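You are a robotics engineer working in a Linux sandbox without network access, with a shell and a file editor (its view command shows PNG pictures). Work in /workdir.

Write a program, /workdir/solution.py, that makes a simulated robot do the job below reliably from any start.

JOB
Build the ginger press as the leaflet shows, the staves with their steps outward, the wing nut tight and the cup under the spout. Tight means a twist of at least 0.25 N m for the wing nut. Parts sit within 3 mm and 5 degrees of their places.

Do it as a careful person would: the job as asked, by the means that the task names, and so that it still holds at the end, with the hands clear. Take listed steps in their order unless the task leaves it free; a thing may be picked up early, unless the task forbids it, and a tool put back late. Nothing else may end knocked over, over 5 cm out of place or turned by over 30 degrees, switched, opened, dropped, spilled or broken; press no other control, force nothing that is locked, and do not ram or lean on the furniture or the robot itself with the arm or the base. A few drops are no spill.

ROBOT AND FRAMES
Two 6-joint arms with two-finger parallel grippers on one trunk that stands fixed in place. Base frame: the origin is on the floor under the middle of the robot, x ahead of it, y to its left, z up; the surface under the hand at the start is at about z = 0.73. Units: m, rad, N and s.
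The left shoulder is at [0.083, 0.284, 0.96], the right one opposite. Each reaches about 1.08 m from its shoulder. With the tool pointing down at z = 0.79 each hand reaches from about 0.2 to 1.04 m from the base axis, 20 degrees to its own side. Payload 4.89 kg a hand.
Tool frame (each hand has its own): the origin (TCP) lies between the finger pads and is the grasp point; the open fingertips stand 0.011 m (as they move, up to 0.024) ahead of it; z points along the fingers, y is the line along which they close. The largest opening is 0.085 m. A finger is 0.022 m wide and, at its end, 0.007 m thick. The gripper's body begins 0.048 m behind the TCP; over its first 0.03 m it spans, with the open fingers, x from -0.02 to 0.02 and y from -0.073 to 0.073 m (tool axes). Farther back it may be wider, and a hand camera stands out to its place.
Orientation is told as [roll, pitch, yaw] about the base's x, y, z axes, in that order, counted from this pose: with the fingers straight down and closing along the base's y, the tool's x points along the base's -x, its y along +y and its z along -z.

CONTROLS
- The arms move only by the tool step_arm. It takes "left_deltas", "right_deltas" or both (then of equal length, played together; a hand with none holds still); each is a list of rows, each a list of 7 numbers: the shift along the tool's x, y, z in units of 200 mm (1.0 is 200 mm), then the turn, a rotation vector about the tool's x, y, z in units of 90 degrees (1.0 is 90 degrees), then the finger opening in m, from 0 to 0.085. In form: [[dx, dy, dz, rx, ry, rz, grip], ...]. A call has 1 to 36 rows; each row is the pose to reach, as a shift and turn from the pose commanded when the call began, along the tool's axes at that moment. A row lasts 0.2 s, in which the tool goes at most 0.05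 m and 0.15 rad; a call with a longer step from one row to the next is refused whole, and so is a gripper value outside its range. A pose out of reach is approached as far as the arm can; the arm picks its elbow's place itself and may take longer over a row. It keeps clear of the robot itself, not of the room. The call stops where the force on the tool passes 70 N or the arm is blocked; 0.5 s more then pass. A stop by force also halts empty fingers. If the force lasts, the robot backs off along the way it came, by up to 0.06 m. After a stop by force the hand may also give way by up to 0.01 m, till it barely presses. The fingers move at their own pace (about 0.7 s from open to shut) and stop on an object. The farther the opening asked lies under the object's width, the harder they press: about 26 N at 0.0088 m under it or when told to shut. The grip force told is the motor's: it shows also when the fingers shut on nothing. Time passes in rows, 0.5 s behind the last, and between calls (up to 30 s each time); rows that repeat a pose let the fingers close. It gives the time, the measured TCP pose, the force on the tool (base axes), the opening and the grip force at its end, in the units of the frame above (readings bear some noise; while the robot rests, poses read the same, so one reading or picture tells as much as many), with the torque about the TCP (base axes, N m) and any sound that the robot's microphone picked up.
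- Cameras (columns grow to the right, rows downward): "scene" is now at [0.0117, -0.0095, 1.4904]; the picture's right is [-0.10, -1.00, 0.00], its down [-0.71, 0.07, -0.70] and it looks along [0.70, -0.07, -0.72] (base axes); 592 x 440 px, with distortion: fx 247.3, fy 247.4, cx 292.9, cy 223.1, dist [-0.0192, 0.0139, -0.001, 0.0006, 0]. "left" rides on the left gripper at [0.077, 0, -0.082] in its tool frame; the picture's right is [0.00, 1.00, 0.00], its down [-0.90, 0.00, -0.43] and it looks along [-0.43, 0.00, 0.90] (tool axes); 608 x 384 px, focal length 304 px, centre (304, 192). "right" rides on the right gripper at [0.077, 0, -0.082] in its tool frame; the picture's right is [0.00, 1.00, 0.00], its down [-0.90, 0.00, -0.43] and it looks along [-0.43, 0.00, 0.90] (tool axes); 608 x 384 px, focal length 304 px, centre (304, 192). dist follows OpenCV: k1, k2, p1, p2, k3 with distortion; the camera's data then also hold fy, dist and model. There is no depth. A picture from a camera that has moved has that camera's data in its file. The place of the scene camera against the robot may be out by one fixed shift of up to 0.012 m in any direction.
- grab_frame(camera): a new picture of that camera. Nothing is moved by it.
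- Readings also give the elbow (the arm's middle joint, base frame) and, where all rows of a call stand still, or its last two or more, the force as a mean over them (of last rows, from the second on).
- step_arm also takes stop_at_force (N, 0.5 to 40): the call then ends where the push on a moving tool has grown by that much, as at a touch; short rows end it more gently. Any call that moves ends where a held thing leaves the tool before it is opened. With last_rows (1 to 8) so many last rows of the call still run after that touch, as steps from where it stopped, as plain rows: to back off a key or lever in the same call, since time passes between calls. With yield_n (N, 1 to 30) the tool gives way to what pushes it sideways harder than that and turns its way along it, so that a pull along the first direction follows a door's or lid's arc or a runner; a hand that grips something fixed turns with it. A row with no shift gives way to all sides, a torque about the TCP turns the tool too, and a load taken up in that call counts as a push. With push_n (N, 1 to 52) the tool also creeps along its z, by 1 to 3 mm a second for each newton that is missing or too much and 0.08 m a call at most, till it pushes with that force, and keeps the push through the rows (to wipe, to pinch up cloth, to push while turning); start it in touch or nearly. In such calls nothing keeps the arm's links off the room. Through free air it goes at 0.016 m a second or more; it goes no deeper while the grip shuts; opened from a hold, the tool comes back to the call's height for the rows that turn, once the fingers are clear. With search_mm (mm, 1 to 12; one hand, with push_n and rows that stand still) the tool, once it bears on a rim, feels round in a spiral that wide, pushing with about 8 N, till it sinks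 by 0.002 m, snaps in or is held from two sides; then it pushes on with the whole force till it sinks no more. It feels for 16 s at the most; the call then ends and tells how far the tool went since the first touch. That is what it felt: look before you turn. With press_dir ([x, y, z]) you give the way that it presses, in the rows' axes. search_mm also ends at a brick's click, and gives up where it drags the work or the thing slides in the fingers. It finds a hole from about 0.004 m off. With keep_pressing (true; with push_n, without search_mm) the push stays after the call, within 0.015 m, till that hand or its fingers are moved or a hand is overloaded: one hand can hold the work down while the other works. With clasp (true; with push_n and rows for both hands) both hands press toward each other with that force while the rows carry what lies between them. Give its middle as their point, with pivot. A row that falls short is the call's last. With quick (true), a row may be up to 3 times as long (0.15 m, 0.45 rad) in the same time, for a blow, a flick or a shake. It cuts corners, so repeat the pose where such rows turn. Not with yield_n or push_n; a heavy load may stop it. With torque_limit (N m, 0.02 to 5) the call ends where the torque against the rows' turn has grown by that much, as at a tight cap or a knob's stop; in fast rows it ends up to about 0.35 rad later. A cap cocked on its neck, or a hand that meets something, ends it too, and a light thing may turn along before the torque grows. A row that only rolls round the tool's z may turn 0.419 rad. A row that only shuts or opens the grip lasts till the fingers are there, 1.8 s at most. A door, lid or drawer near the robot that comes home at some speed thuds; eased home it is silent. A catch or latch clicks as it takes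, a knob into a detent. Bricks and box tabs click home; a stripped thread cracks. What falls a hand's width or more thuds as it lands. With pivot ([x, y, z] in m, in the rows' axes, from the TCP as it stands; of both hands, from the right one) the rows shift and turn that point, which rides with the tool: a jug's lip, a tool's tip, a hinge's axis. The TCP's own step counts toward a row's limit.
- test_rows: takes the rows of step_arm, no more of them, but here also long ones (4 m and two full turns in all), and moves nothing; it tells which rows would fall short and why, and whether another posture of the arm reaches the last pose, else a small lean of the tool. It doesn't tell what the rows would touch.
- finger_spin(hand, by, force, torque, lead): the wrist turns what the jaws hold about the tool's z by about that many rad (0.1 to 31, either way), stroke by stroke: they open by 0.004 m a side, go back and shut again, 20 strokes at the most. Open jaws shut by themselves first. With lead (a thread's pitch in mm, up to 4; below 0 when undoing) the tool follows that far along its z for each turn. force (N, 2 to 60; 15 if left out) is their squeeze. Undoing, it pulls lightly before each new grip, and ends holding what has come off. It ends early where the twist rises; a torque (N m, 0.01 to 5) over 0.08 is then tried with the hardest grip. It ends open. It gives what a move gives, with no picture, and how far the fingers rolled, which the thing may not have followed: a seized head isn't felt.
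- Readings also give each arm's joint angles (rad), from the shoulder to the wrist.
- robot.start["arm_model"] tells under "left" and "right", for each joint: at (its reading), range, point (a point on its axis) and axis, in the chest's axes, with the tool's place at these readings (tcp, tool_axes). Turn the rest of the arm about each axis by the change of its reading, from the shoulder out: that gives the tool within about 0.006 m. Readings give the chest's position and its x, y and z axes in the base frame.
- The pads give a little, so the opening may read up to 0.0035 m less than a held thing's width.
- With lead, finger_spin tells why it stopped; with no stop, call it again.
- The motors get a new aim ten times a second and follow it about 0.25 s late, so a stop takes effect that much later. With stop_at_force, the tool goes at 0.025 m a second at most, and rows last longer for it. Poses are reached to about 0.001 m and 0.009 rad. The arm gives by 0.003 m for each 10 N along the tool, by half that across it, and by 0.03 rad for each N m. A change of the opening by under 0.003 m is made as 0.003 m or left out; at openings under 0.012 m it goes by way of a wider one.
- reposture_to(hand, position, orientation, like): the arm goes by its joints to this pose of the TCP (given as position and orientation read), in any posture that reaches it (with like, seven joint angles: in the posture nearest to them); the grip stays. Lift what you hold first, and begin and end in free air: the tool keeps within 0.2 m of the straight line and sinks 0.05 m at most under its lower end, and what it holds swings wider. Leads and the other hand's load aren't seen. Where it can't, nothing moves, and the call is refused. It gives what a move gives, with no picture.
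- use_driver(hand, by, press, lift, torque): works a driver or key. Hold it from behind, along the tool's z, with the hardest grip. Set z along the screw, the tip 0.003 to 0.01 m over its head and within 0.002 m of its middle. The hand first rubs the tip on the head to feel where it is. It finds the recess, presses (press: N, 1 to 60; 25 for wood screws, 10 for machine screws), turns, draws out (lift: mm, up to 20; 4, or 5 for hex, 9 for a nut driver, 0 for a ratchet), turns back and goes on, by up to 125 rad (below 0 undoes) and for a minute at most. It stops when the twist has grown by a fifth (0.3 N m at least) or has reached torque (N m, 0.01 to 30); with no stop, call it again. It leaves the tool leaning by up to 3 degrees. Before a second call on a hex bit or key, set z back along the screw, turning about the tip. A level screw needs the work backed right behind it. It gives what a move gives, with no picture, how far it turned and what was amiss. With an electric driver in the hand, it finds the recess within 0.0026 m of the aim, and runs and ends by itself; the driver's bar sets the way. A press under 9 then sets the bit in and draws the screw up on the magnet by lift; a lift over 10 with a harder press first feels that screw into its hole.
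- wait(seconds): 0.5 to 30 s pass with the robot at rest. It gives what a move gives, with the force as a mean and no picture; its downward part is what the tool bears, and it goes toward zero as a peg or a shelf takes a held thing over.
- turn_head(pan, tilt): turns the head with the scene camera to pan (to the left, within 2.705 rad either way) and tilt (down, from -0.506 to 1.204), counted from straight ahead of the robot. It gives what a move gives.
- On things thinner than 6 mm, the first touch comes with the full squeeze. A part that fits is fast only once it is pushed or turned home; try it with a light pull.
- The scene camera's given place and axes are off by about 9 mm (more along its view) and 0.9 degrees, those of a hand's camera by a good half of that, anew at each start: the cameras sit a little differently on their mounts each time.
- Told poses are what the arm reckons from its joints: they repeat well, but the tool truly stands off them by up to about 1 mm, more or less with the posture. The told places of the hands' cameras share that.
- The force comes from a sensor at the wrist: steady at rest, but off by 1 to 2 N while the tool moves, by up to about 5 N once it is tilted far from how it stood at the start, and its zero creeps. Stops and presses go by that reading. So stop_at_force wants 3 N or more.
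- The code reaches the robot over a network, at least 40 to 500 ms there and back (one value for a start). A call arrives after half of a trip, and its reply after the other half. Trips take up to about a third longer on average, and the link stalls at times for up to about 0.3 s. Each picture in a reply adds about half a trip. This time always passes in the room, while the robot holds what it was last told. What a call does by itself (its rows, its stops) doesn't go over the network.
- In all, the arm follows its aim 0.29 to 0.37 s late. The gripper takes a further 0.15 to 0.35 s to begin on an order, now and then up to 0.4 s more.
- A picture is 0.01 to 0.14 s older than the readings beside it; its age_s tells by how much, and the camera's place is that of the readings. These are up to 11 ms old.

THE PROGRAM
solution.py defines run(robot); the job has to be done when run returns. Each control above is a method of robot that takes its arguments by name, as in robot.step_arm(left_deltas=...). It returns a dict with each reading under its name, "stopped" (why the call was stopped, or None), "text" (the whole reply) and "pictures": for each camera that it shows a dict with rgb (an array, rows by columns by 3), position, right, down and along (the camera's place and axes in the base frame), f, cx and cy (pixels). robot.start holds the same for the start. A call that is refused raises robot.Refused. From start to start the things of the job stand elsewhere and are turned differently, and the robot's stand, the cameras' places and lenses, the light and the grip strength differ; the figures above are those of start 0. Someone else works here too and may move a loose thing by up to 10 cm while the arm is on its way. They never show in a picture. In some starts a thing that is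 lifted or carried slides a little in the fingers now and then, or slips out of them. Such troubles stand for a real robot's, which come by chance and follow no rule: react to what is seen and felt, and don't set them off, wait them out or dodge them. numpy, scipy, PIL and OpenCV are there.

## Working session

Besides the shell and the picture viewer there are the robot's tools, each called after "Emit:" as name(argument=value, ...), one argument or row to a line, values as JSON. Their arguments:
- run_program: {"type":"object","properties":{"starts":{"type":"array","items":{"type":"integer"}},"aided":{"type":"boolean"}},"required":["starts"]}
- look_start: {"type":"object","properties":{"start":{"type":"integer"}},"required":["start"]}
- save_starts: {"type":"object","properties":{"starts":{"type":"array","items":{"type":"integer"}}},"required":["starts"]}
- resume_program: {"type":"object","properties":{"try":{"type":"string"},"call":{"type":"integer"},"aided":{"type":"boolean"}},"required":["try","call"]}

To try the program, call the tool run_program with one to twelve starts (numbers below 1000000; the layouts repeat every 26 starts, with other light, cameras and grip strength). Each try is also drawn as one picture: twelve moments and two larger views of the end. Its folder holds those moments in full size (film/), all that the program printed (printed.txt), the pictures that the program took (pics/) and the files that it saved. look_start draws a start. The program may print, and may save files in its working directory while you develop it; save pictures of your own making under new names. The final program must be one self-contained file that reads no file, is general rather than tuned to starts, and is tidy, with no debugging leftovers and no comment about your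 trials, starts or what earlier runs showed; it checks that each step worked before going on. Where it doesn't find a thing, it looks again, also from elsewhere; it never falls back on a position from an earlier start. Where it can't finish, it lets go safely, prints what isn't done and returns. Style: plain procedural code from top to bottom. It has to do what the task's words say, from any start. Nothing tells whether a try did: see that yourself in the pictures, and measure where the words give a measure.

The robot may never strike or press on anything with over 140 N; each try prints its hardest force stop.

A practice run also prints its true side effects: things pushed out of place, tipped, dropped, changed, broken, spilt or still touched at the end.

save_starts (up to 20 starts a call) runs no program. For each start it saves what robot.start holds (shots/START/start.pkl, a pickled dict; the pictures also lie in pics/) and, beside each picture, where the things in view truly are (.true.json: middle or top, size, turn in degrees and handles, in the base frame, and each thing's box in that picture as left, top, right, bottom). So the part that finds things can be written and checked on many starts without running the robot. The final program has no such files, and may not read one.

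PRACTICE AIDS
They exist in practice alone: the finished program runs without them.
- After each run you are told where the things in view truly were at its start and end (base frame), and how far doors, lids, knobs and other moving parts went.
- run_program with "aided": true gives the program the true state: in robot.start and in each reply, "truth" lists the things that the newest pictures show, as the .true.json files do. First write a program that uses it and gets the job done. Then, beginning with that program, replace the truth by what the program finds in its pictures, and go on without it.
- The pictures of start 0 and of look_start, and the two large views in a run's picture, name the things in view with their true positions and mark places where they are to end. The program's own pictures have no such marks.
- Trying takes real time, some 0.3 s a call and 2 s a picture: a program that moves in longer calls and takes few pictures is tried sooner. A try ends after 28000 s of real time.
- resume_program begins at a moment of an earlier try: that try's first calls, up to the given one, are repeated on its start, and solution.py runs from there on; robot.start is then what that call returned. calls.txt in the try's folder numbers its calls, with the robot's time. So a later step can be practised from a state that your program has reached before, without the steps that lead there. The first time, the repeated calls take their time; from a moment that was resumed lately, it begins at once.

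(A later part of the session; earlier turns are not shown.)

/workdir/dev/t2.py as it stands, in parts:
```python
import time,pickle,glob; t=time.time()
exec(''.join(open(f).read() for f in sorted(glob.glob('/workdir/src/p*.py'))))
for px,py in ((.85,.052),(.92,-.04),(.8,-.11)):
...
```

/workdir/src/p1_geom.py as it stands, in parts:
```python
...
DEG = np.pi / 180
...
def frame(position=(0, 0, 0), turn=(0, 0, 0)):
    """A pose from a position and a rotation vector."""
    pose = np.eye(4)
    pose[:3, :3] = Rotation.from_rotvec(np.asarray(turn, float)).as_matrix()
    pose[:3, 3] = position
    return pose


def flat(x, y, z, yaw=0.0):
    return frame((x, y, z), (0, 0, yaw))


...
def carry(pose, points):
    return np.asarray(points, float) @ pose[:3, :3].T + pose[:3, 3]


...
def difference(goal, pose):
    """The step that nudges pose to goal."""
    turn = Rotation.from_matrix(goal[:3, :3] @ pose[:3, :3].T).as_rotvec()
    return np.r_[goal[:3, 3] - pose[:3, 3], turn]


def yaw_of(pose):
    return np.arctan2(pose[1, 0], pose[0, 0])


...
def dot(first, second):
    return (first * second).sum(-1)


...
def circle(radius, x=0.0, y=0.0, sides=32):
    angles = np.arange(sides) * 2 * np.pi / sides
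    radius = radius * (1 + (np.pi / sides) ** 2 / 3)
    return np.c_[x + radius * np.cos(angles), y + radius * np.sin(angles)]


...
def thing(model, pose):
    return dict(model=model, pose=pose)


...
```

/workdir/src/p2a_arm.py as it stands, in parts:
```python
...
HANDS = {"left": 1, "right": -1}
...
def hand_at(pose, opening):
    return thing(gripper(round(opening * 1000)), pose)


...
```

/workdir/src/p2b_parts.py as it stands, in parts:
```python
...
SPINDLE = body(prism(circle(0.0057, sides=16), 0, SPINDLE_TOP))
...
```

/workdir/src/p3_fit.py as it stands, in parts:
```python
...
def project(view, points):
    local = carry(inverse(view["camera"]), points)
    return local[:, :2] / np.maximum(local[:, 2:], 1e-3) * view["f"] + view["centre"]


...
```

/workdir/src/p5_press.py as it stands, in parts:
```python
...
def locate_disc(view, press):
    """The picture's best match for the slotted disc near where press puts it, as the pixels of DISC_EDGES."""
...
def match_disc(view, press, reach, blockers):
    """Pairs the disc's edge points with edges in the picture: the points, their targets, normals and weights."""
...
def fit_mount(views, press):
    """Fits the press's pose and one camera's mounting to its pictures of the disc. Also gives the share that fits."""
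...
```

Emit:
run_program(
  starts=[0,1,2,3,6,7,14,15,18,20,22,25],
  aided=true,
)

```text
start 0: the program ran to its end; ended at 38 s after 17 calls; force stops 0; side effects: none; picture: runs/010_start0/film.png
truly, at the start (base frame, m): stave middle [0.644, 0.311, 0.774], turned -6.0 degrees; stave middle [0.64, 0.27, 0.774], turned -6.0 degrees; stave middle [0.635, 0.228, 0.774], turned -6.0 degrees; stave middle [0.63, 0.186, 0.774], turned -6.0 degrees; stave middle [0.625, 0.144, 0.774], turned -6.0 degrees; stave middle [0.699, 0.305, 0.774], turned -6.0 degrees; stave middle [0.694, 0.263, 0.774], turned -6.0 degrees; stave middle [0.69, 0.222, 0.774], turned -6.0 degrees; stave middle [0.685, 0.18, 0.774], turned -6.0 degrees; stave middle [0.68, 0.138, 0.774], turned -6.0 degrees; wide hoop middle [0.825, 0.285, 0.737], turned 8.0 degrees; narrow hoop middle [0.978, 0.487, 0.737], turned 113.0 degrees; puck of grated ginger middle [0.636, -0.03, 0.74], turned 22.0 degrees; puck of grated ginger middle [0.907, -0.352, 0.74], turned 172.0 degrees; pressing plate middle [0.874, -0.195, 0.744], turned 38.0 degrees; pressing block middle [0.986, -0.136, 0.738], turned 57.0 degrees
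truly, at the end (base frame, m): stave middle [0.644, 0.311, 0.774], turned -6.0 degrees; stave middle [0.64, 0.27, 0.774], turned -6.0 degrees; stave middle [0.635, 0.228, 0.774], turned -6.0 degrees; stave middle [0.63, 0.186, 0.774], turned -6.0 degrees; stave middle [0.625, 0.144, 0.774], turned -6.0 degrees; stave middle [0.694, 0.263, 0.774], turned -6.0 degrees; stave middle [0.69, 0.222, 0.774], turned -6.0 degrees; stave middle [0.685, 0.18, 0.774], turned -6.0 degrees; stave middle [0.68, 0.138, 0.774], turned -6.0 degrees; wide hoop middle [0.825, 0.285, 0.737], turned 8.0 degrees; puck of grated ginger middle [0.636, -0.03, 0.74], turned 22.0 degrees; puck of grated ginger middle [0.907, -0.352, 0.74], turned 172.0 degrees; pressing plate middle [0.874, -0.195, 0.744], turned 38.0 degrees; pressing block middle [0.986, -0.136, 0.738], turned 57.0 degrees; thrust ring middle [0.677, -0.15, 0.736], turned -129.0 degrees; juice cup middle [0.649, -0.324, 0.752], turned 111.0 degrees

start 1: the program ran to its end; ended at 56 s after 19 calls; force stops 0; side effects: none; picture: runs/010_start1/film.png
truly, at the start (base frame, m): stave middle [0.763, 0.237, 0.774], turned -14.0 degrees; stave middle [0.753, 0.196, 0.774], turned -14.0 degrees; stave middle [0.743, 0.155, 0.774], turned -14.0 degrees; stave middle [0.733, 0.114, 0.774], turned -14.0 degrees; stave middle [0.722, 0.074, 0.774], turned -14.0 degrees; stave middle [0.816, 0.223, 0.774], turned -14.0 degrees; stave middle [0.806, 0.182, 0.774], turned -14.0 degrees; stave middle [0.796, 0.142, 0.774], turned -14.0 degrees; stave middle [0.786, 0.101, 0.774], turned -14.0 degrees; stave middle [0.776, 0.06, 0.774], turned -14.0 degrees; wide hoop middle [0.994, -0.231, 0.737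], turned 165.0 degrees; narrow hoop middle [1.018, 0.316, 0.737], turned 173.0 degrees; puck of grated ginger middle [0.7, -0.189, 0.74], turned 43.0 degrees; puck of grated ginger middle [0.925, -0.536, 0.74], turned 15.0 degrees; pressing plate middle [0.731, -0.459, 0.744], turned -173.0 degrees; pressing block middle [0.812, -0.342, 0.738], turned -80.0 degrees
truly, at the end (base frame, m): stave middle [0.763, 0.237, 0.774], turned -14.0 degrees; stave middle [0.753, 0.196, 0.774], turned -14.0 degrees; stave middle [0.743, 0.155, 0.774], turned -14.0 degrees; stave middle [0.733, 0.114, 0.774], turned -14.0 degrees; stave middle [0.722, 0.074, 0.774], turned -14.0 degrees; stave middle [0.816, 0.223, 0.774], turned -14.0 degrees; stave middle [0.806, 0.182, 0.774], turned -14.0 degrees; stave middle [0.796, 0.142, 0.774], turned -14.0 degrees; stave middle [0.786, 0.101, 0.774], turned -14.0 degrees; stave middle [0.776, 0.06, 0.774], turned -14.0 degrees; wide hoop middle [0.994, -0.231, 0.737], turned 165.0 degrees; narrow hoop middle [1.018, 0.316, 0.737], turned 173.0 degrees; puck of grated ginger middle [0.7, -0.189, 0.74], turned 43.0 degrees; puck of grated ginger middle [0.925, -0.536, 0.74], turned 15.0 degrees; pressing plate middle [0.731, -0.459, 0.744], turned -173.0 degrees; pressing block middle [0.812, -0.342, 0.738], turned -80.0 degrees

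start 2: the program ran to its end; ended at 44 s after 17 calls; force stops 0; side effects: none; picture: runs/010_start2/film.png
truly, at the start (base frame, m): stave middle [0.694, 0.313, 0.774], turned 6.0 degrees; stave middle [0.698, 0.271, 0.774], turned 6.0 degrees; stave middle [0.703, 0.229, 0.774], turned 6.0 degrees; stave middle [0.707, 0.188, 0.774], turned 6.0 degrees; stave middle [0.712, 0.146, 0.774], turned 6.0 degrees; stave middle [0.749, 0.319, 0.774], turned 6.0 degrees; stave middle [0.753, 0.277, 0.774], turned 6.0 degrees; stave middle [0.758, 0.235, 0.774], turned 6.0 degrees; stave middle [0.762, 0.194, 0.774], turned 6.0 degrees; stave middle [0.767, 0.152, 0.774], turned 6.0 degrees; wide hoop middle [0.882, 0.107, 0.737], turned -96.0 degrees; narrow hoop middle [0.93, 0.273, 0.737], turned -112.0 degrees; puck of grated ginger middle [1.049, -0.329, 0.74], turned 56.0 degrees; puck of grated ginger middle [0.758, -0.33, 0.74], turned -18.0 degrees; pressing plate middle [0.719, -0.426, 0.744], turned -98.0 degrees; pressing block middle [0.902, -0.451, 0.738], turned -76.0 degrees
truly, at the end (base frame, m): stave middle [0.694, 0.313, 0.774], turned 6.0 degrees; stave middle [0.698, 0.271, 0.774], turned 6.0 degrees; stave middle [0.703, 0.229, 0.774], turned 6.0 degrees; stave middle [0.707, 0.188, 0.774], turned 6.0 degrees; stave middle [0.712, 0.146, 0.774], turned 6.0 degrees; stave middle [0.749, 0.319, 0.774], turned 6.0 degrees; stave middle [0.753, 0.277, 0.774], turned 6.0 degrees; stave middle [0.758, 0.235, 0.774], turned 6.0 degrees; stave middle [0.762, 0.194, 0.774], turned 6.0 degrees; stave middle [0.767, 0.152, 0.774], turned 6.0 degrees; wide hoop middle [0.882, 0.107, 0.737], turned -96.0 degrees; narrow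 hoop middle [0.93, 0.273, 0.737], turned -112.0 degrees; puck of grated ginger middle [1.049, -0.329, 0.74], turned 56.0 degrees; puck of grated ginger middle [0.758, -0.33, 0.74], turned -18.0 degrees; pressing plate middle [0.719, -0.426, 0.744], turned -98.0 degrees; pressing block middle [0.902, -0.451, 0.738], turned -76.0 degrees

start 3: the program ran to its end; ended at 105 s after 37 calls; force stops 0; side effects: none; picture: runs/010_start3/film.png
truly, at the start (base frame, m): stave middle [0.727, 0.357, 0.774], turned 14.0 degrees; stave middle [0.737, 0.316, 0.774], turned 14.0 degrees; stave middle [0.747, 0.276, 0.774], turned 14.0 degrees; stave middle [0.757, 0.235, 0.774], turned 14.0 degrees; stave middle [0.767, 0.194, 0.774], turned 14.0 degrees; stave middle [0.78, 0.37, 0.774], turned 14.0 degrees; stave middle [0.79, 0.33, 0.774], turned 14.0 degrees; stave middle [0.8, 0.289, 0.774], turned 14.0 degrees; stave middle [0.81, 0.248, 0.774], turned 14.0 degrees; stave middle [0.82, 0.207, 0.774], turned 14.0 degrees; wide hoop middle [0.722, 0.002, 0.737], turned 17.0 degrees; narrow hoop middle [0.972, 0.369, 0.737], turned -7.0 degrees; puck of grated ginger middle [0.929, -0.397, 0.74], turned 70.0 degrees; puck of grated ginger middle [0.919, -0.201, 0.74], turned 136.0 degrees; pressing plate middle [1.012, -0.038, 0.744], turned -76.0 degrees; pressing block middle [0.813, -0.456, 0.738], turned -65.0 degrees
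truly, at the end (base frame, m): stave middle [0.727, 0.357, 0.774], turned 14.0 degrees; stave middle [0.737, 0.316, 0.774], turned 14.0 degrees; stave middle [0.747, 0.276, 0.774], turned 14.0 degrees; stave middle [0.757, 0.235, 0.774], turned 14.0 degrees; stave middle [0.767, 0.194, 0.774], turned 14.0 degrees; stave middle [0.78, 0.37, 0.774], turned 14.0 degrees; stave middle [0.79, 0.33, 0.774], turned 14.0 degrees; stave middle [0.8, 0.289, 0.774], turned 14.0 degrees; stave middle [0.81, 0.248, 0.774], turned 14.0 degrees; stave middle [0.82, 0.207, 0.774], turned 14.0 degrees; wide hoop middle [0.722, 0.002, 0.737], turned 17.0 degrees; narrow hoop middle [0.972, 0.369, 0.737], turned -7.0 degrees; puck of grated ginger middle [0.929, -0.397, 0.74], turned 70.0 degrees; puck of grated ginger middle [0.919, -0.201, 0.74], turned 136.0 degrees; pressing plate middle [1.012, -0.038, 0.744], turned -76.0 degrees; thrust ring middle [0.712, -0.35, 0.736], turned -107.0 degrees

start 6: the program ran to its end; ended at 65 s after 27 calls; force stops 0; side effects: none; picture: runs/010_start6/film.png
truly, at the start (base frame, m): stave middle [0.681, 0.221, 0.774], turned -2.0 degrees; stave middle [0.679, 0.179, 0.774], turned -2.0 degrees; stave middle [0.677, 0.137, 0.774], turned -2.0 degrees; stave middle [0.676, 0.095, 0.774], turned -2.0 degrees; stave middle [0.674, 0.053, 0.774], turned -2.0 degrees; stave middle [0.736, 0.219, 0.774], turned -2.0 degrees; stave middle [0.734, 0.177, 0.774], turned -2.0 degrees; stave middle [0.732, 0.135, 0.774], turned -2.0 degrees; stave middle [0.731, 0.093, 0.774], turned -2.0 degrees; stave middle [0.729, 0.051, 0.774], turned -2.0 degrees; wide hoop middle [0.918, 0.158, 0.737], turned -162.0 degrees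; narrow hoop middle [0.969, 0.336, 0.737], turned -151.0 degrees; puck of grated ginger middle [1.002, -0.251, 0.74], turned -48.0 degrees; puck of grated ginger middle [0.706, -0.029, 0.74], turned 126.0 degrees; pressing plate middle [0.883, -0.371, 0.744], turned 179.0 degrees; pressing block middle [0.788, -0.23, 0.738], turned -159.0 degrees
truly, at the end (base frame, m): stave middle [0.681, 0.221, 0.774], turned -2.0 degrees; stave middle [0.679, 0.179, 0.774], turned -2.0 degrees; stave middle [0.677, 0.137, 0.774], turned -2.0 degrees; stave middle [0.676, 0.095, 0.774], turned -2.0 degrees; stave middle [0.674, 0.053, 0.774], turned -2.0 degrees; stave middle [0.736, 0.219, 0.774], turned -2.0 degrees; stave middle [0.734, 0.177, 0.774], turned -2.0 degrees; stave middle [0.732, 0.135, 0.774], turned -2.0 degrees; stave middle [0.731, 0.093, 0.774], turned -2.0 degrees; stave middle [0.729, 0.051, 0.774], turned -2.0 degrees; wide hoop middle [0.918, 0.158, 0.737], turned -162.0 degrees; narrow hoop middle [0.969, 0.336, 0.737], turned -151.0 degrees; puck of grated ginger middle [1.002, -0.251, 0.74], turned -48.0 degrees; puck of grated ginger middle [0.706, -0.029, 0.74], turned 126.0 degrees; pressing plate middle [0.883, -0.371, 0.744], turned 179.0 degrees; pressing block middle [0.788, -0.23, 0.738], turned -159.0 degrees

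start 7: the program ran to its end; ended at 38 s after 16 calls; force stops 0; side effects: none; picture: runs/010_start7/film.png
truly, at the start (base frame, m): stave middle [0.673, 0.438, 0.774], turned 0.0 degrees; stave middle [0.674, 0.396, 0.774], turned 0.0 degrees; stave middle [0.674, 0.354, 0.774], turned 0.0 degrees; stave middle [0.674, 0.312, 0.774], turned 0.0 degrees; stave middle [0.675, 0.27, 0.774], turned 0.0 degrees; stave middle [0.728, 0.438, 0.774], turned 0.0 degrees; stave middle [0.729, 0.396, 0.774], turned 0.0 degrees; stave middle [0.729, 0.354, 0.774], turned 0.0 degrees; stave middle [0.729, 0.312, 0.774], turned 0.0 degrees; stave middle [0.73, 0.27, 0.774], turned 0.0 degrees; wide hoop middle [0.881, 0.289, 0.737], turned -36.0 degrees; narrow hoop middle [0.93, 0.465, 0.737], turned 165.0 degrees; puck of grated ginger middle [0.771, -0.158, 0.74], turned 15.0 degrees; puck of grated ginger middle [0.866, -0.223, 0.74], turned 162.0 degrees; pressing plate middle [0.872, -0.116, 0.744], turned -40.0 degrees; pressing block middle [0.652, -0.229, 0.738], turned -82.0 degrees
truly, at the end (base frame, m): stave middle [0.673, 0.438, 0.774], turned 0.0 degrees; stave middle [0.674, 0.396, 0.774], turned 0.0 degrees; stave middle [0.674, 0.354, 0.774], turned 0.0 degrees; stave middle [0.674, 0.312, 0.774], turned 0.0 degrees; stave middle [0.675, 0.27, 0.774], turned 0.0 degrees; stave middle [0.728, 0.438, 0.774], turned 0.0 degrees; stave middle [0.729, 0.396, 0.774], turned 0.0 degrees; stave middle [0.729, 0.354, 0.774], turned 0.0 degrees; stave middle [0.729, 0.312, 0.774], turned 0.0 degrees; stave middle [0.73, 0.27, 0.774], turned 0.0 degrees; wide hoop middle [0.881, 0.289, 0.737], turned -36.0 degrees; narrow hoop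 middle [0.93, 0.465, 0.737], turned 165.0 degrees; puck of grated ginger middle [0.771, -0.158, 0.74], turned 15.0 degrees; puck of grated ginger middle [0.866, -0.223, 0.74], turned 162.0 degrees; pressing plate middle [0.872, -0.116, 0.744], turned -40.0 degrees; pressing block middle [0.652, -0.229, 0.738], turned -82.0 degrees

start 14: the program ran to its end; ended at 82 s after 28 calls; force stops 0; side effects: none; picture: runs/010_start14/film.png
truly, at the start (base frame, m): stave middle [0.74, 0.311, 0.774], turned -17.0 degrees; stave middle [0.728, 0.271, 0.774], turned -17.0 degrees; stave middle [0.715, 0.231, 0.774], turned -17.0 degrees; stave middle [0.703, 0.191, 0.774], turned -17.0 degrees; stave middle [0.69, 0.151, 0.774], turned -17.0 degrees; stave middle [0.793, 0.295, 0.774], turned -17.0 degrees; stave middle [0.78, 0.255, 0.774], turned -17.0 degrees; stave middle [0.768, 0.214, 0.774], turned -17.0 degrees; stave middle [0.755, 0.174, 0.774], turned -17.0 degrees; stave middle [0.743, 0.134, 0.774], turned -17.0 degrees; wide hoop middle [0.948, 0.139, 0.737], turned -92.0 degrees; narrow hoop middle [0.939, 0.279, 0.737], turned -87.0 degrees; puck of grated ginger middle [0.739, 0.053, 0.74], turned 105.0 degrees; puck of grated ginger middle [0.693, -0.273, 0.74], turned 92.0 degrees; pressing plate middle [0.995, -0.224, 0.744], turned 39.0 degrees; pressing block middle [0.723, -0.154, 0.738], turned 179.0 degrees
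truly, at the end (base frame, m): stave middle [0.74, 0.311, 0.774], turned -17.0 degrees; stave middle [0.728, 0.271, 0.774], turned -17.0 degrees; stave middle [0.715, 0.231, 0.774], turned -17.0 degrees; stave middle [0.703, 0.191, 0.774], turned -17.0 degrees; stave middle [0.69, 0.151, 0.774], turned -17.0 degrees; stave middle [0.793, 0.295, 0.774], turned -17.0 degrees; stave middle [0.78, 0.255, 0.774], turned -17.0 degrees; stave middle [0.768, 0.214, 0.774], turned -17.0 degrees; stave middle [0.755, 0.174, 0.774], turned -17.0 degrees; stave middle [0.743, 0.134, 0.774], turned -17.0 degrees; wide hoop middle [0.948, 0.139, 0.737], turned -92.0 degrees; narrow hoop middle [0.939, 0.279, 0.737], turned -87.0 degrees; puck of grated ginger middle [0.739, 0.053, 0.74], turned 105.0 degrees; puck of grated ginger middle [0.693, -0.273, 0.74], turned 92.0 degrees; pressing plate middle [0.995, -0.224, 0.744], turned 39.0 degrees; pressing block middle [0.723, -0.154, 0.738], turned 179.0 degrees

start 15: the program ran to its end; ended at 81 s after 30 calls; force stops 0; side effects: none; picture: runs/010_start15/film.png
truly, at the start (base frame, m): stave middle [0.634, 0.188, 0.774], turned 3.0 degrees; stave middle [0.636, 0.146, 0.774], turned 3.0 degrees; stave middle [0.638, 0.104, 0.774], turned 3.0 degrees; stave middle [0.64, 0.062, 0.774], turned 3.0 degrees; stave middle [0.642, 0.02, 0.774], turned 3.0 degrees; stave middle [0.689, 0.191, 0.774], turned 3.0 degrees; stave middle [0.691, 0.149, 0.774], turned 3.0 degrees; stave middle [0.693, 0.107, 0.774], turned 3.0 degrees; stave middle [0.695, 0.065, 0.774], turned 3.0 degrees; stave middle [0.697, 0.023, 0.774], turned 3.0 degrees; wide hoop middle [0.925, 0.044, 0.737], turned -126.0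 degrees; narrow hoop middle [0.967, 0.229, 0.737], turned -67.0 degrees; puck of grated ginger middle [0.953, -0.419, 0.74], turned -32.0 degrees; puck of grated ginger middle [0.714, -0.367, 0.74], turned -129.0 degrees; pressing plate middle [0.622, -0.216, 0.744], turned -112.0 degrees; pressing block middle [0.807, -0.561, 0.738], turned 96.0 degrees
truly, at the end (base frame, m): stave middle [0.634, 0.188, 0.774], turned 3.0 degrees; stave middle [0.636, 0.146, 0.774], turned 3.0 degrees; stave middle [0.638, 0.104, 0.774], turned 3.0 degrees; stave middle [0.64, 0.062, 0.774], turned 3.0 degrees; stave middle [0.642, 0.02, 0.774], turned 3.0 degrees; stave middle [0.689, 0.191, 0.774], turned 3.0 degrees; stave middle [0.691, 0.149, 0.774], turned 3.0 degrees; stave middle [0.693, 0.107, 0.774], turned 3.0 degrees; stave middle [0.695, 0.065, 0.774], turned 3.0 degrees; stave middle [0.697, 0.023, 0.774], turned 3.0 degrees; wide hoop middle [0.925, 0.044, 0.737], turned -126.0 degrees; narrow hoop middle [0.967, 0.229, 0.737], turned -67.0 degrees; puck of grated ginger middle [0.714, -0.367, 0.74], turned -129.0 degrees; pressing plate middle [0.622, -0.216, 0.744], turned -112.0 degrees; thrust ring middle [0.803, -0.313, 0.736], turned 107.0 degrees; juice cup middle [0.686, -0.118, 0.752], turned -97.0 degrees

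start 18: the program ran to its end; ended at 41 s after 17 calls; force stops 0; side effects: none; picture: runs/010_start18/film.png
truly, at the start (base frame, m): stave middle [0.697, 0.468, 0.774], turned -22.0 degrees; stave middle [0.681, 0.429, 0.774], turned -22.0 degrees; stave middle [0.666, 0.39, 0.774], turned -22.0 degrees; stave middle [0.65, 0.352, 0.774], turned -22.0 degrees; stave middle [0.634, 0.313, 0.774], turned -22.0 degrees; stave middle [0.748, 0.448, 0.774], turned -22.0 degrees; stave middle [0.732, 0.409, 0.774], turned -22.0 degrees; stave middle [0.717, 0.37, 0.774], turned -22.0 degrees; stave middle [0.701, 0.331, 0.774], turned -22.0 degrees; stave middle [0.685, 0.292, 0.774], turned -22.0 degrees; wide hoop middle [0.905, 0.248, 0.737], turned 147.0 degrees; narrow hoop middle [1.01, 0.437, 0.737], turned 144.0 degrees; puck of grated ginger middle [0.708, -0.317, 0.74], turned -121.0 degrees; puck of grated ginger middle [0.59, 0.18, 0.74], turned 85.0 degrees; pressing plate middle [0.901, -0.27, 0.744], turned 109.0 degrees; pressing block middle [0.631, -0.228, 0.738], turned 162.0 degrees
truly, at the end (base frame, m): stave middle [0.65, 0.352, 0.774], turned -22.0 degrees; stave middle [0.634, 0.313, 0.774], turned -22.0 degrees; stave middle [0.701, 0.331, 0.774], turned -22.0 degrees; stave middle [0.685, 0.292, 0.774], turned -22.0 degrees; wide hoop middle [0.905, 0.248, 0.737], turned 147.0 degrees; narrow hoop middle [1.01, 0.437, 0.737], turned 144.0 degrees; puck of grated ginger middle [0.708, -0.317, 0.74], turned -121.0 degrees; puck of grated ginger middle [0.59, 0.18, 0.74], turned 85.0 degrees; pressing plate middle [0.901, -0.27, 0.744], turned 109.0 degrees; pressing block middle [0.631, -0.228, 0.738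], turned 162.0 degrees; thrust ring middle [0.894, -0.072, 0.736], turned -89.0 degrees; juice cup middle [0.705, 0.017, 0.752], turned -69.0 degrees; wing nut middle [0.712, -0.074, 0.742], turned -154.0 degrees; leaflet middle [1.128, 0.091, 0.863], turned -82.0 degrees; stave holder middle [0.691, 0.38, 0.74], turned -112.0 degrees

start 20: the program ran to its end; ended at 47 s after 18 calls; force stops 0; side effects: none; picture: runs/010_start20/film.png
truly, at the start (base frame, m): stave middle [0.74, 0.3, 0.774], turned -4.0 degrees; stave middle [0.737, 0.258, 0.774], turned -4.0 degrees; stave middle [0.735, 0.216, 0.774], turned -4.0 degrees; stave middle [0.732, 0.174, 0.774], turned -4.0 degrees; stave middle [0.729, 0.132, 0.774], turned -4.0 degrees; stave middle [0.795, 0.296, 0.774], turned -4.0 degrees; stave middle [0.792, 0.254, 0.774], turned -4.0 degrees; stave middle [0.789, 0.213, 0.774], turned -4.0 degrees; stave middle [0.787, 0.171, 0.774], turned -4.0 degrees; stave middle [0.784, 0.129, 0.774], turned -4.0 degrees; wide hoop middle [1.045, 0.127, 0.737], turned 135.0 degrees; narrow hoop middle [0.931, 0.38, 0.737], turned -122.0 degrees; puck of grated ginger middle [0.854, -0.244, 0.74], turned 103.0 degrees; puck of grated ginger middle [0.767, -0.125, 0.74], turned 72.0 degrees; pressing plate middle [0.806, -0.39, 0.744], turned 87.0 degrees; pressing block middle [0.725, -0.308, 0.738], turned 53.0 degrees
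truly, at the end (base frame, m): stave middle [0.74, 0.3, 0.774], turned -4.0 degrees; stave middle [0.737, 0.258, 0.774], turned -4.0 degrees; stave middle [0.735, 0.216, 0.774], turned -4.0 degrees; stave middle [0.732, 0.174, 0.774], turned -4.0 degrees; stave middle [0.729, 0.132, 0.774], turned -4.0 degrees; stave middle [0.795, 0.296, 0.774], turned -4.0 degrees; stave middle [0.792, 0.254, 0.774], turned -4.0 degrees; stave middle [0.789, 0.213, 0.774], turned -4.0 degrees; stave middle [0.787, 0.171, 0.774], turned -4.0 degrees; stave middle [0.784, 0.129, 0.774], turned -4.0 degrees; wide hoop middle [1.045, 0.127, 0.737], turned 135.0 degrees; narrow hoop middle [0.931, 0.38, 0.737], turned -122.0 degrees; puck of grated ginger middle [0.854, -0.244, 0.74], turned 103.0 degrees; puck of grated ginger middle [0.767, -0.125, 0.74], turned 72.0 degrees; pressing plate middle [0.806, -0.39, 0.744], turned 87.0 degrees; pressing block middle [0.725, -0.308, 0.738], turned 53.0 degrees

start 22: the program ran to its end; ended at 67 s after 28 calls; force stops 0; side effects: none; picture: runs/010_start22/film.png
truly, at the start (base frame, m): stave middle [0.714, 0.286, 0.774], turned -11.0 degrees; stave middle [0.706, 0.245, 0.774], turned -11.0 degrees; stave middle [0.699, 0.203, 0.774], turned -11.0 degrees; stave middle [0.691, 0.162, 0.774], turned -11.0 degrees; stave middle [0.683, 0.121, 0.774], turned -11.0 degrees; stave middle [0.768, 0.276, 0.774], turned -11.0 degrees; stave middle [0.76, 0.235, 0.774], turned -11.0 degrees; stave middle [0.753, 0.193, 0.774], turned -11.0 degrees; stave middle [0.745, 0.152, 0.774], turned -11.0 degrees; stave middle [0.737, 0.111, 0.774], turned -11.0 degrees; wide hoop middle [0.97, 0.206, 0.737],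 turned -95.0 degrees; narrow hoop middle [0.918, 0.365, 0.737], turned 21.0 degrees; puck of grated ginger middle [0.734, -0.525, 0.74], turned -72.0 degrees; puck of grated ginger middle [0.646, -0.199, 0.74], turned 23.0 degrees; pressing plate middle [0.747, -0.1, 0.744], turned 120.0 degrees; pressing block middle [0.753, -0.427, 0.738], turned -92.0 degrees
truly, at the end (base frame, m): stave middle [0.714, 0.286, 0.774], turned -11.0 degrees; stave middle [0.706, 0.245, 0.774], turned -11.0 degrees; stave middle [0.699, 0.203, 0.774], turned -11.0 degrees; stave middle [0.691, 0.162, 0.774], turned -11.0 degrees; stave middle [0.683, 0.121, 0.774], turned -11.0 degrees; stave middle [0.768, 0.276, 0.774], turned -11.0 degrees; stave middle [0.76, 0.235, 0.774], turned -11.0 degrees; stave middle [0.753, 0.193, 0.774], turned -11.0 degrees; stave middle [0.745, 0.152, 0.774], turned -11.0 degrees; stave middle [0.737, 0.111, 0.774], turned -11.0 degrees; wide hoop middle [0.97, 0.206, 0.737], turned -95.0 degrees; narrow hoop middle [0.918, 0.365, 0.737], turned 21.0 degrees; puck of grated ginger middle [0.734, -0.525, 0.74], turned -72.0 degrees; pressing plate middle [0.747, -0.1, 0.744], turned 120.0 degrees; pressing block middle [0.753, -0.427, 0.738], turned -92.0 degrees; thrust ring middle [0.943, -0.226, 0.736], turned 55.0 degrees

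start 25: the program ran to its end; ended at 79 s after 36 calls; force stops 0; side effects: none; picture: runs/010_start25/film.png
truly, at the start (base frame, m): stave middle [0.776, 0.249, 0.774], turned -32.0 degrees; stave middle [0.754, 0.213, 0.774], turned -32.0 degrees; stave middle [0.732, 0.177, 0.774], turned -32.0 degrees; stave middle [0.709, 0.142, 0.774], turned -32.0 degrees; stave middle [0.687, 0.106, 0.774], turned -32.0 degrees; stave middle [0.823, 0.219, 0.774], turned -32.0 degrees; stave middle [0.801, 0.184, 0.774], turned -32.0 degrees; stave middle [0.778, 0.148, 0.774], turned -32.0 degrees; stave middle [0.756, 0.113, 0.774], turned -32.0 degrees; stave middle [0.733, 0.077, 0.774], turned -32.0 degrees; wide hoop middle [0.951, 0.162, 0.737], turned -90.0 degrees; narrow hoop middle [0.818, 0.384, 0.737], turned 179.0 degrees; puck of grated ginger middle [0.72, -0.049, 0.74], turned 173.0 degrees; puck of grated ginger middle [0.929, -0.275, 0.74], turned -104.0 degrees; pressing plate middle [1.023, -0.157, 0.744], turned 164.0 degrees; pressing block middle [0.743, -0.351, 0.738], turned 18.0 degrees
truly, at the end (base frame, m): stave middle [0.776, 0.249, 0.774], turned -32.0 degrees; stave middle [0.754, 0.213, 0.774], turned -32.0 degrees; stave middle [0.732, 0.177, 0.774], turned -32.0 degrees; stave middle [0.709, 0.142, 0.774], turned -32.0 degrees; stave middle [0.687, 0.106, 0.774], turned -32.0 degrees; stave middle [0.823, 0.219, 0.774], turned -32.0 degrees; stave middle [0.801, 0.184, 0.774], turned -32.0 degrees; stave middle [0.778, 0.148, 0.774], turned -32.0 degrees; stave middle [0.756, 0.113, 0.774], turned -32.0 degrees; stave middle [0.733, 0.077, 0.774], turned -32.0 degrees; wide hoop middle [0.951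, 0.162, 0.737], turned -90.0 degrees; narrow hoop middle [0.818, 0.384, 0.737], turned 179.0 degrees; puck of grated ginger middle [0.72, -0.049, 0.74], turned 173.0 degrees; puck of grated ginger middle [0.929, -0.275, 0.74], turned -104.0 degrees; pressing plate middle [1.023, -0.157, 0.744], turned 164.0 degrees; pressing block middle [0.743, -0.351, 0.738], turned 18.0 degrees
```

```bash
cd /workdir; for R in $(ls -d runs/010*); do echo $R; tail -n +2 $R/out.txt; done; df -h /workdir | tail -1
```

```text
runs/010_start0
Traceback (most recent call last):
  File "solution.py", line 785, in run
    calibrate(job,hand,hand=='left')
    ~~~~~~~~~^^^^^^^^^^^^^^^^^^^^^^^
  File "solution.py", line 759, in calibrate
    raise Setback("the %s camera didn't make the slotted disc out" % hand)
<run_path>.Setback: the left camera didn't make the slotted disc out

runs/010_start1
Traceback (most recent call last):
  File "solution.py", line 785, in run
    calibrate(job,hand,hand=='left')
    ~~~~~~~~~^^^^^^^^^^^^^^^^^^^^^^^
  File "solution.py", line 759, in calibrate
    raise Setback("the %s camera didn't make the slotted disc out" % hand)
<run_path>.Setback: the left camera didn't make the slotted disc out

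runs/010_start14
left [0.8789, -0.0558, 0.809] -0.0106 [-1.6685, -1.8305, -0.3312, 4.8616, -0.5686, 0.5575] [0.0, 0.0, 0.0] 31.0
Traceback (most recent call last):
  File "solution.py", line 785, in run
    calibrate(job,hand,hand=='left')
    ~~~~~~~~~^^^^^^^^^^^^^^^^^^^^^^^
  File "solution.py", line 747, in calibrate
    go(job, hand, pose)
    ~~^^^^^^^^^^^^^^^^^
  File "solution.py", line 574, in go
    raise Setback("no free way for the %s hand" % hand)
<run_path>.Setback: no free way for the right hand

runs/010_start15
left [0.8295, -0.1042, 0.8104] -0.0922 [1.3331, 4.2939, 2.4639, -0.1548, -8.4688, 10.4842] [0.0, 0.0, 0.0] 28.8
Traceback (most recent call last):
  File "solution.py", line 785, in run
    calibrate(job,hand,hand=='left')
    ~~~~~~~~~^^^^^^^^^^^^^^^^^^^^^^^
  File "solution.py", line 747, in calibrate
    go(job, hand, pose)
    ~~^^^^^^^^^^^^^^^^^
  File "solution.py", line 574, in go
    raise Setback("no free way for the %s hand" % hand)
<run_path>.Setback: no free way for the right hand

runs/010_start18
Traceback (most recent call last):
  File "solution.py", line 785, in run
    calibrate(job,hand,hand=='left')
    ~~~~~~~~~^^^^^^^^^^^^^^^^^^^^^^^
  File "solution.py", line 759, in calibrate
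    raise Setback("the %s camera didn't make the slotted disc out" % hand)
<run_path>.Setback: the left camera didn't make the slotted disc out

runs/010_start2
Traceback (most recent call last):
  File "solution.py", line 785, in run
    calibrate(job,hand,hand=='left')
    ~~~~~~~~~^^^^^^^^^^^^^^^^^^^^^^^
  File "solution.py", line 759, in calibrate
    raise Setback("the %s camera didn't make the slotted disc out" % hand)
<run_path>.Setback: the left camera didn't make the slotted disc out

runs/010_start20
Traceback (most recent call last):
  File "solution.py", line 785, in run
    calibrate(job,hand,hand=='left')
    ~~~~~~~~~^^^^^^^^^^^^^^^^^^^^^^^
  File "solution.py", line 759, in calibrate
    raise Setback("the %s camera didn't make the slotted disc out" % hand)
<run_path>.Setback: the left camera didn't make the slotted disc out

runs/010_start22
left [0.8799, -0.0553, 0.8102] 0.1224 [-0.2584, 1.3602, 0.2951, 10.5976, 7.1277, -3.959] [0.0, 0.0, 0.0] 23.6
Traceback (most recent call last):
  File "solution.py", line 785, in run
    calibrate(job,hand,hand=='left')
    ~~~~~~~~~^^^^^^^^^^^^^^^^^^^^^^^
  File "solution.py", line 747, in calibrate
    go(job, hand, pose)
    ~~^^^^^^^^^^^^^^^^^
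  File "solution.py", line 574, in go
    raise Setback("no free way for the %s hand" % hand)
<run_path>.Setback: no free way for the right hand

runs/010_start25
left [0.8804, -0.0541, 0.8112] -0.3263 [-0.8106, -7.7763, 5.88, -1.3576, -4.9652, -3.3626] [0.0, 0.0, 0.0] 21.5
right [0.8804, -0.0541, 0.8112] -0.3263 [-1.2215, 6.133, -5.0581, -2.6993, 3.3388, 0.6859] [0.4494, 1.3358, 2.5303] 63.9
runs/010_start3
left [0.8795, -0.0043, 0.8098] 0.3918 [3.7617, 1.9163, -4.6502, -6.9317, 2.7011, 8.9966] [0.0, 0.0, 0.0] 31.6
Traceback (most recent call last):
  File "solution.py", line 785, in run
    calibrate(job,hand,hand=='left')
    ~~~~~~~~~^^^^^^^^^^^^^^^^^^^^^^^
  File "solution.py", line 759, in calibrate
    raise Setback("the %s camera didn't make the slotted disc out" % hand)
<run_path>.Setback: the right camera didn't make the slotted disc out

runs/010_start6
left [0.8805, -0.055, 0.81] 0.1323 [0.7782, 0.3145, -5.9169, 3.8946, -4.2931, 1.5803] [0.0, 0.0, 0.0] 24.0
Traceback (most recent call last):
  File "solution.py", line 785, in run
    calibrate(job,hand,hand=='left')
    ~~~~~~~~~^^^^^^^^^^^^^^^^^^^^^^^
  File "solution.py", line 747, in calibrate
    go(job, hand, pose)
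    ~~^^^^^^^^^^^^^^^^^
  File "solution.py", line 574, in go
    raise Setback("no free way for the %s hand" % hand)
<run_path>.Setback: no free way for the right hand

runs/010_start7
Traceback (most recent call last):
  File "solution.py", line 785, in run
    calibrate(job,hand,hand=='left')
    ~~~~~~~~~^^^^^^^^^^^^^^^^^^^^^^^
  File "solution.py", line 759, in calibrate
    raise Setback("the %s camera didn't make the slotted disc out" % hand)
<run_path>.Setback: the left camera didn't make the slotted disc out

/dev/vda        252G  1.8G   80G   3% /
```

```bash
cd /workdir && cat > dev/lib.py <<'E'
import time,pickle,glob,sys,json,os
exec(''.join(open(f).read() for f in sorted(glob.glob('/workdir/src/p*.py'))))
def rdir(tag): return sorted(glob.glob(f'/workdir/runs/*{tag}'))[-1]
def load(tag,which=None):
    out=[]
    with open(rdir(tag)+'/views.pkl','rb') as f:
        while True:
            try: v=pickle.load(f)
            except EOFError: break
            if which is None or v['n'] in which or v['tag'] in which:
                rgb=cv2.imdecode(v['rgb'],1).astype(np.float32); v['rgb']=rgb; v['tone']=2*np.sqrt(rgb/max(np.percentile(rgb,70),1))
                v['hands']=[hand_at(v['tool'][s],v['width'][s]) for s in HANDS]; out.append(v)
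    return out
def pic(v,pts=(),sc=1,crop=None,text=None,rot=True,gamma=.75):
    im=(255*(v['rgb'][...,::-1]/255.)**gamma).astype(np.uint8); o=np.zeros(2)
    if crop is not None:
        cx,cy,w,h=crop; cx=round(cx); cy=round(cy); im=cv2.getRectSubPix(np.ascontiguousarray(im),(w,h),(cx-.5,cy-.5)); o=np.array([cx-w/2,cy-h/2])
    im=cv2.resize(im,None,fx=sc,fy=sc,interpolation=cv2.INTER_CUBIC if sc>1 else cv2.INTER_AREA)
    for k,P in enumerate(pts):
        for u in np.asarray(P).reshape(-1,2)-o: cv2.circle(im,(int(((u[0]+.5)*sc-.5)*16),int(((u[1]+.5)*sc-.5)*16)),12,[(0,255,0),(255,255,0),(0,0,255),(255,0,255)][k%4],-1,cv2.LINE_AA,4)
    if rot: im=np.ascontiguousarray(im[::-1,::-1])
    cv2.putText(im,str(text if text is not None else f"{v['n']} {v['hand'][0]} {v['tag']}"),(4,15),0,.5,(0,255,255),1,cv2.LINE_AA); return im
def sheet(ims,cols,out='a'):
    ims=list(ims)
    while len(ims)%cols: ims.append(ims[0]*0)
    cv2.imwrite(f'/workdir/view/{out}.png',np.vstack([np.hstack(ims[i:i+cols]) for i in range(0,len(ims),cols)]))
E
cat > dev/t3.py <<'E'
exec(open('/workdir/dev/lib.py').read())
ims=[]
for s in (0,1,2,20):
    vs=load(f'010_start{s}')[:6]; P=vs[0]['press']; pr=P; used=[]
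    for v in vs:
        v['disc']=locate_disc(v,pr); used.append(v); pr,m,sh=fit_mount(used,P); print(round(sh,2),end=' ')
        ims.append(pic(v,[v['disc']],1,(304,192,280,280)))
    print(pr[:3,3])
sheet(ims,6)
E
python dev/t3.py
```

```text
0.58 0.56 0.53 0.55 0.56 0.56 [0.83089088 0.0450865  0.81014562]
0.55 0.52 0.53 0.56 0.56 0.54 [ 0.88007959 -0.05498607  0.80954643]
0.64 0.58 0.58 0.58 0.59 0.58 [ 0.83149442 -0.05441141  0.80997233]
0.52 0.5 0.51 0.49 0.49 0.48 [ 0.92982299 -0.0038177   0.81044833]
```

View /workdir/view/a.png

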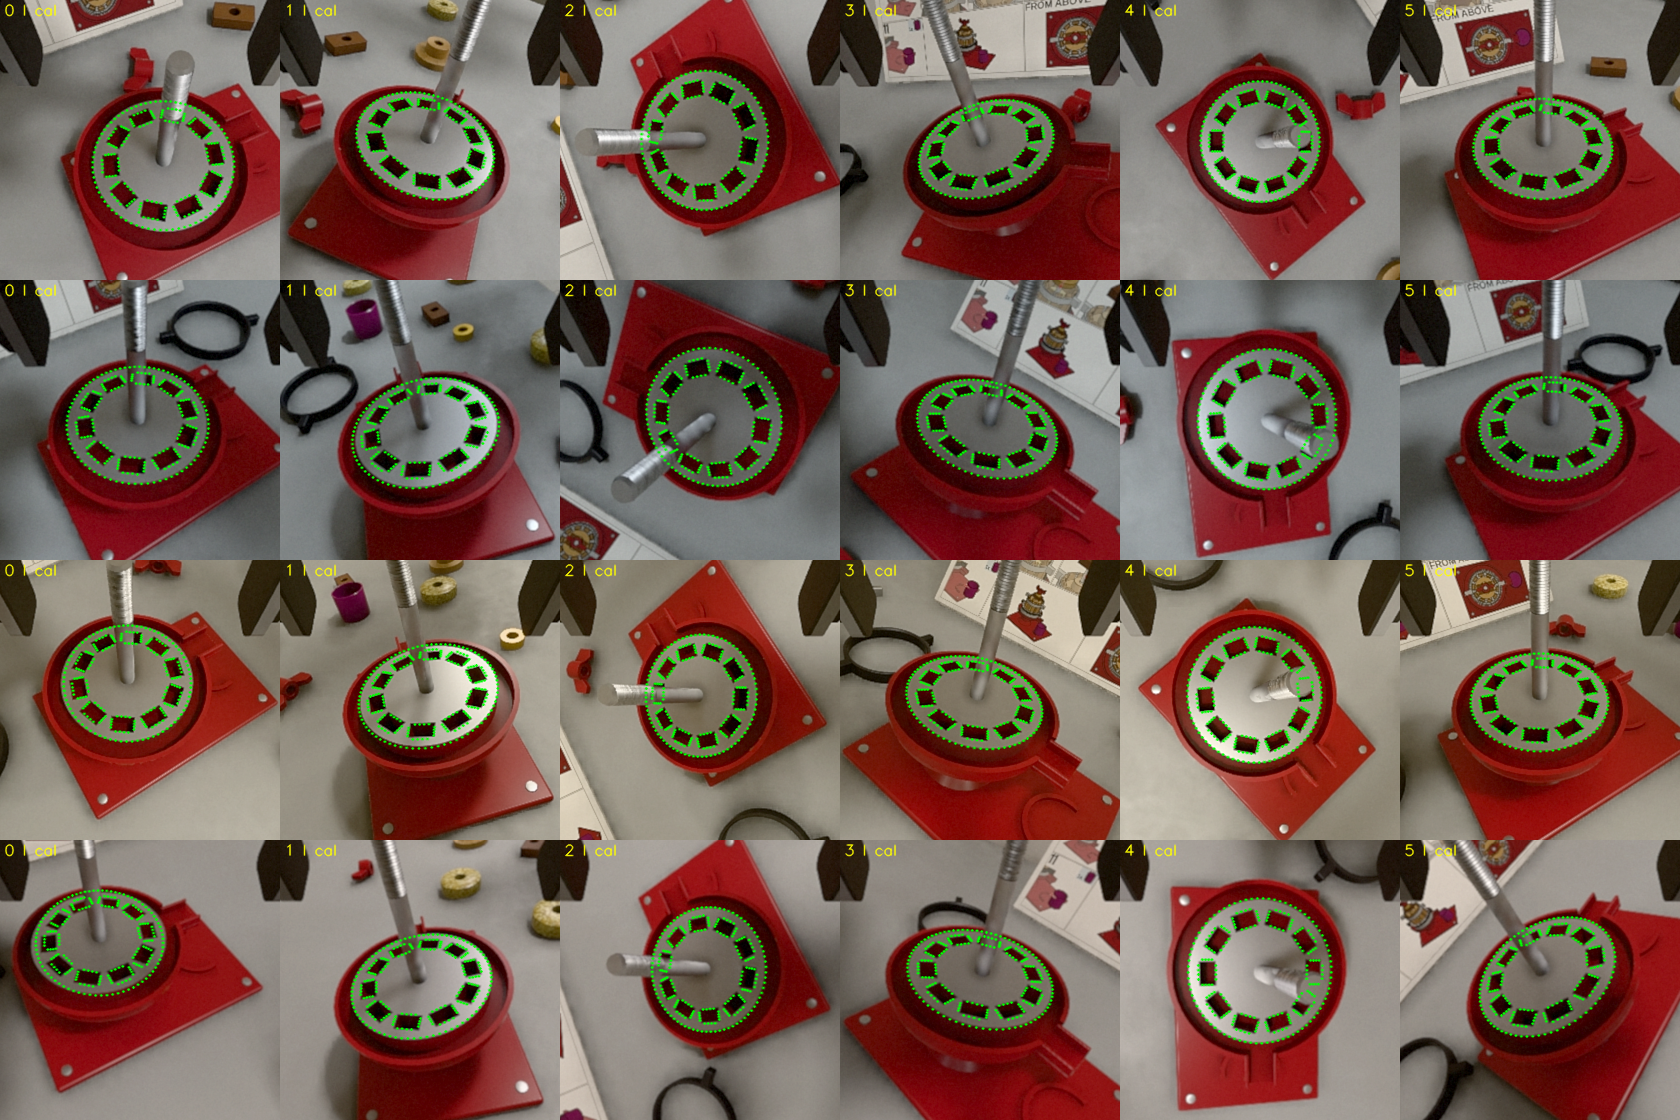

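```bash
cd /workdir && cat > dev/t4.py <<'E'
exec(open('/workdir/dev/lib.py').read())
from scipy.optimize import least_squares
def pts(R,sr,st,Rd):
    rows=[]
    for number in range(10):
        slot=flat(0,0,0,36*DEG*number)@flat(R,0,0)
        for share in (-0.55,-0.18,0.18,0.55):
            for side in (1,-1):
                rows.append([*carry(slot,(side*sr,share*st,0)),*(-side*slot[:3,1])]); rows.append([*carry(slot,(share*sr,side*st,0)),*(side*slot[:3,0])])
    for angle in np.arange(80)*4.5*DEG: rows.append([Rd*np.cos(angle),Rd*np.sin(angle),0,-np.sin(angle),np.cos(angle),0])
    return np.array(rows)
E0=DISC_EDGES.copy()
for s in (0,1,2,3,6,7,14,15,18,20,22,25):
    DISC_EDGES=E0.copy()
    vs=[v for v in load(f'010_start{s}',['cal']) if v['hand']=='left']; P=vs[0]['press']; pr=P; used=[]
    for v in vs:
        v['disc']=locate_disc(v,pr); used.append(v); pr,m,sh=fit_mount(used,P)
    x=np.r_[pr[:3,3],yaw_of(pr),difference(m,np.eye(4)),.038,.0058,.00855,.0506,0]
    def tv(x): return [dict(v,camera=v['told']@frame(x[4:7],x[7:10]),f=v['f']*(1+x[14])) for v in vs]
    for reach in (4,3,2,2):
        DISC_EDGES=pts(*x[10:14]); M=[match_disc(v,flat(*x[:4]),reach,[thing(SPINDLE,flat(*x[:4]))]) for v in tv(x)]
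        def r(x):
            Q=carry(flat(*x[:4]),pts(*x[10:14])[:,:3]); return np.r_[np.concatenate([dot(project(v,Q)-m[1],m[2])*m[3] for v,m in zip(tv(x),M)]),x[14]*1e5]
        o=least_squares(r,x,loss='soft_l1',f_scale=.3,x_scale='jac',max_nfev=6); x=o.x
    print(s,len(vs),(x*1000).round(1).tolist(),np.median(abs(o.fun[o.fun!=0])).round(2),round(vs[0]['f'],1))
E
python dev/t4.py
```

```text
0 8 [830.9, 45.1, 810.1, 7.7, 1.4, 1.5, -7.9, 4.3, 4.6, -4.6, 37.9, 5.3, 8.0, 51.0, 0.0] 0.17 304.3
1 8 [880.1, -55.0, 809.5, -4.8, 8.0, 2.7, -2.8, 9.1, -5.9, 11.0, 38.0, 5.2, 7.9, 51.2, 0.0] 0.13 304.3
2 8 [831.5, -54.4, 809.6, 1.6, -0.7, -3.9, -10.5, 1.4, -3.3, -0.8, 38.2, 5.3, 8.1, 51.3, 0.0] 0.13 304.3
3 6 [879.5, -4.3, 809.6, 0.2, 4.1, 1.4, -5.0, -9.0, 1.3, 10.7, 37.8, 5.3, 8.0, 50.8, 0.0] 0.12 304.3
6 5 [880.5, -55.0, 809.8, -2.9, 0.8, -0.2, -7.8, 1.9, -4.6, 0.7, 38.1, 5.4, 8.2, 51.1, 0.0] 0.11 304.3
7 8 [829.6, 95.4, 810.4, -1.5, -2.9, -2.4, 8.7, 3.6, -2.3, -9.0, 38.1, 5.1, 7.8, 51.4, 0.0] 0.16 304.3
14 5 [878.9, -55.7, 808.8, -1.6, -2.5, -2.3, -3.2, 3.1, 2.4, 0.4, 38.2, 5.4, 8.1, 51.3, -0.0] 0.13 304.3
15 5 [829.5, -104.3, 810.3, -4.8, 1.4, 4.1, 3.5, -1.0, -8.8, 13.3, 37.7, 5.5, 8.2, 50.4, 0.0] 0.12 304.3
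18 8 [830.3, 94.9, 810.1, 4.1, -8.1, -4.0, 9.8, 11.3, 6.2, -4.1, 38.4, 5.2, 7.9, 51.8, 0.0] 0.13 304.3
20 8 [929.9, -3.9, 810.2, -2.1, 2.2, -4.5, 4.7, 8.4, -5.8, 3.9, 38.0, 5.0, 7.8, 51.3, 0.0] 0.14 304.3
22 5 [879.9, -55.3, 810.2, 2.6, -0.4, 1.4, 0.7, 10.7, 7.6, -4.2, 37.9, 5.9, 8.6, 50.5, -0.0] 0.09 304.3
25 5 [880.4, -54.1, 811.2, -6.2, -0.5, -7.9, 3.9, -1.7, -6.1, -3.1, 38.4, 5.9, 8.6, 51.1, -0.0] 0.07 304.3
```

```bash
cd /workdir && for g in 1.0 1.6; do sed "s/    for v in vs:\$/    for v in vs:\n        v['tone']=(v['rgb']\/np.percentile(v['rgb'],70))**$g/; s/(x\*1000).round(1).tolist()/(x[[0,1,2,6,10,11,12,13]]*1000).round(2).tolist()/" dev/t4.py > /tmp/t4.py; echo $g; python /tmp/t4.py; done
```

```text
1.0
0 8 [830.88, 45.06, 810.02, -7.78, 37.91, 5.62, 8.39, 50.65] 0.15 304.3
1 8 [880.11, -55.05, 809.44, -2.1, 37.86, 5.53, 8.28, 50.68] 0.11 304.3
2 8 [831.47, -54.45, 809.6, -10.06, 38.11, 5.68, 8.45, 50.9] 0.1 304.3
3 6 [879.49, -4.27, 809.59, -4.72, 37.76, 5.68, 8.39, 50.41] 0.09 304.3
6 5 [880.51, -54.98, 809.8, -7.55, 38.08, 5.76, 8.51, 50.8] 0.07 304.3
7 8 [829.55, 95.33, 810.42, 8.99, 38.03, 5.52, 8.26, 50.95] 0.11 304.3
14 5 [878.91, -55.74, 808.81, -3.03, 38.19, 5.72, 8.48, 51.0] 0.1 304.3
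15 5 [829.44, -104.26, 810.26, 3.84, 37.65, 5.74, 8.47, 50.18] 0.1 304.3
18 8 [830.27, 94.87, 810.03, 10.07, 38.38, 5.59, 8.36, 51.41] 0.1 304.3
20 8 [929.85, -3.87, 810.16, 5.0, 37.93, 5.48, 8.21, 50.84] 0.1 304.3
22 5 [879.89, -55.33, 810.19, 0.74, 37.92, 5.92, 8.68, 50.43] 0.09 304.3
25 5 [880.36, -54.08, 811.16, 3.85, 38.37, 5.98, 8.76, 51.02] 0.07 304.3
1.6
0 8 [830.87, 45.07, 810.0, -7.81, 37.91, 5.83, 8.59, 50.47] 0.15 304.3
1 8 [880.1, -55.04, 809.43, -2.03, 37.85, 5.8, 8.54, 50.42] 0.1 304.3
2 8 [831.46, -54.46, 809.59, -10.08, 38.12, 5.87, 8.64, 50.75] 0.09 304.3
3 6 [879.48, -4.27, 809.59, -4.64, 37.75, 5.86, 8.58, 50.23] 0.08 304.3
6 5 [880.5, -54.98, 809.79, -7.53, 38.09, 5.89, 8.65, 50.69] 0.06 304.3
7 8 [829.53, 95.33, 810.4, 9.07, 38.03, 5.81, 8.56, 50.69] 0.1 304.3
14 5 [878.91, -55.75, 808.8, -3.09, 38.2, 5.91, 8.67, 50.85] 0.08 304.3
15 5 [829.44, -104.26, 810.24, 3.89, 37.64, 5.85, 8.58, 50.08] 0.09 304.3
18 8 [830.25, 94.87, 810.02, 10.03, 38.39, 5.87, 8.64, 51.17] 0.08 304.3
20 8 [929.83, -3.88, 810.12, 5.09, 37.93, 5.78, 8.51, 50.55] 0.09 304.3
22 5 [879.88, -55.33, 810.19, 0.81, 37.91, 5.95, 8.71, 50.38] 0.09 304.3
25 5 [880.36, -54.08, 811.15, 3.86, 38.37, 6.02, 8.81, 50.97] 0.07 304.3
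```

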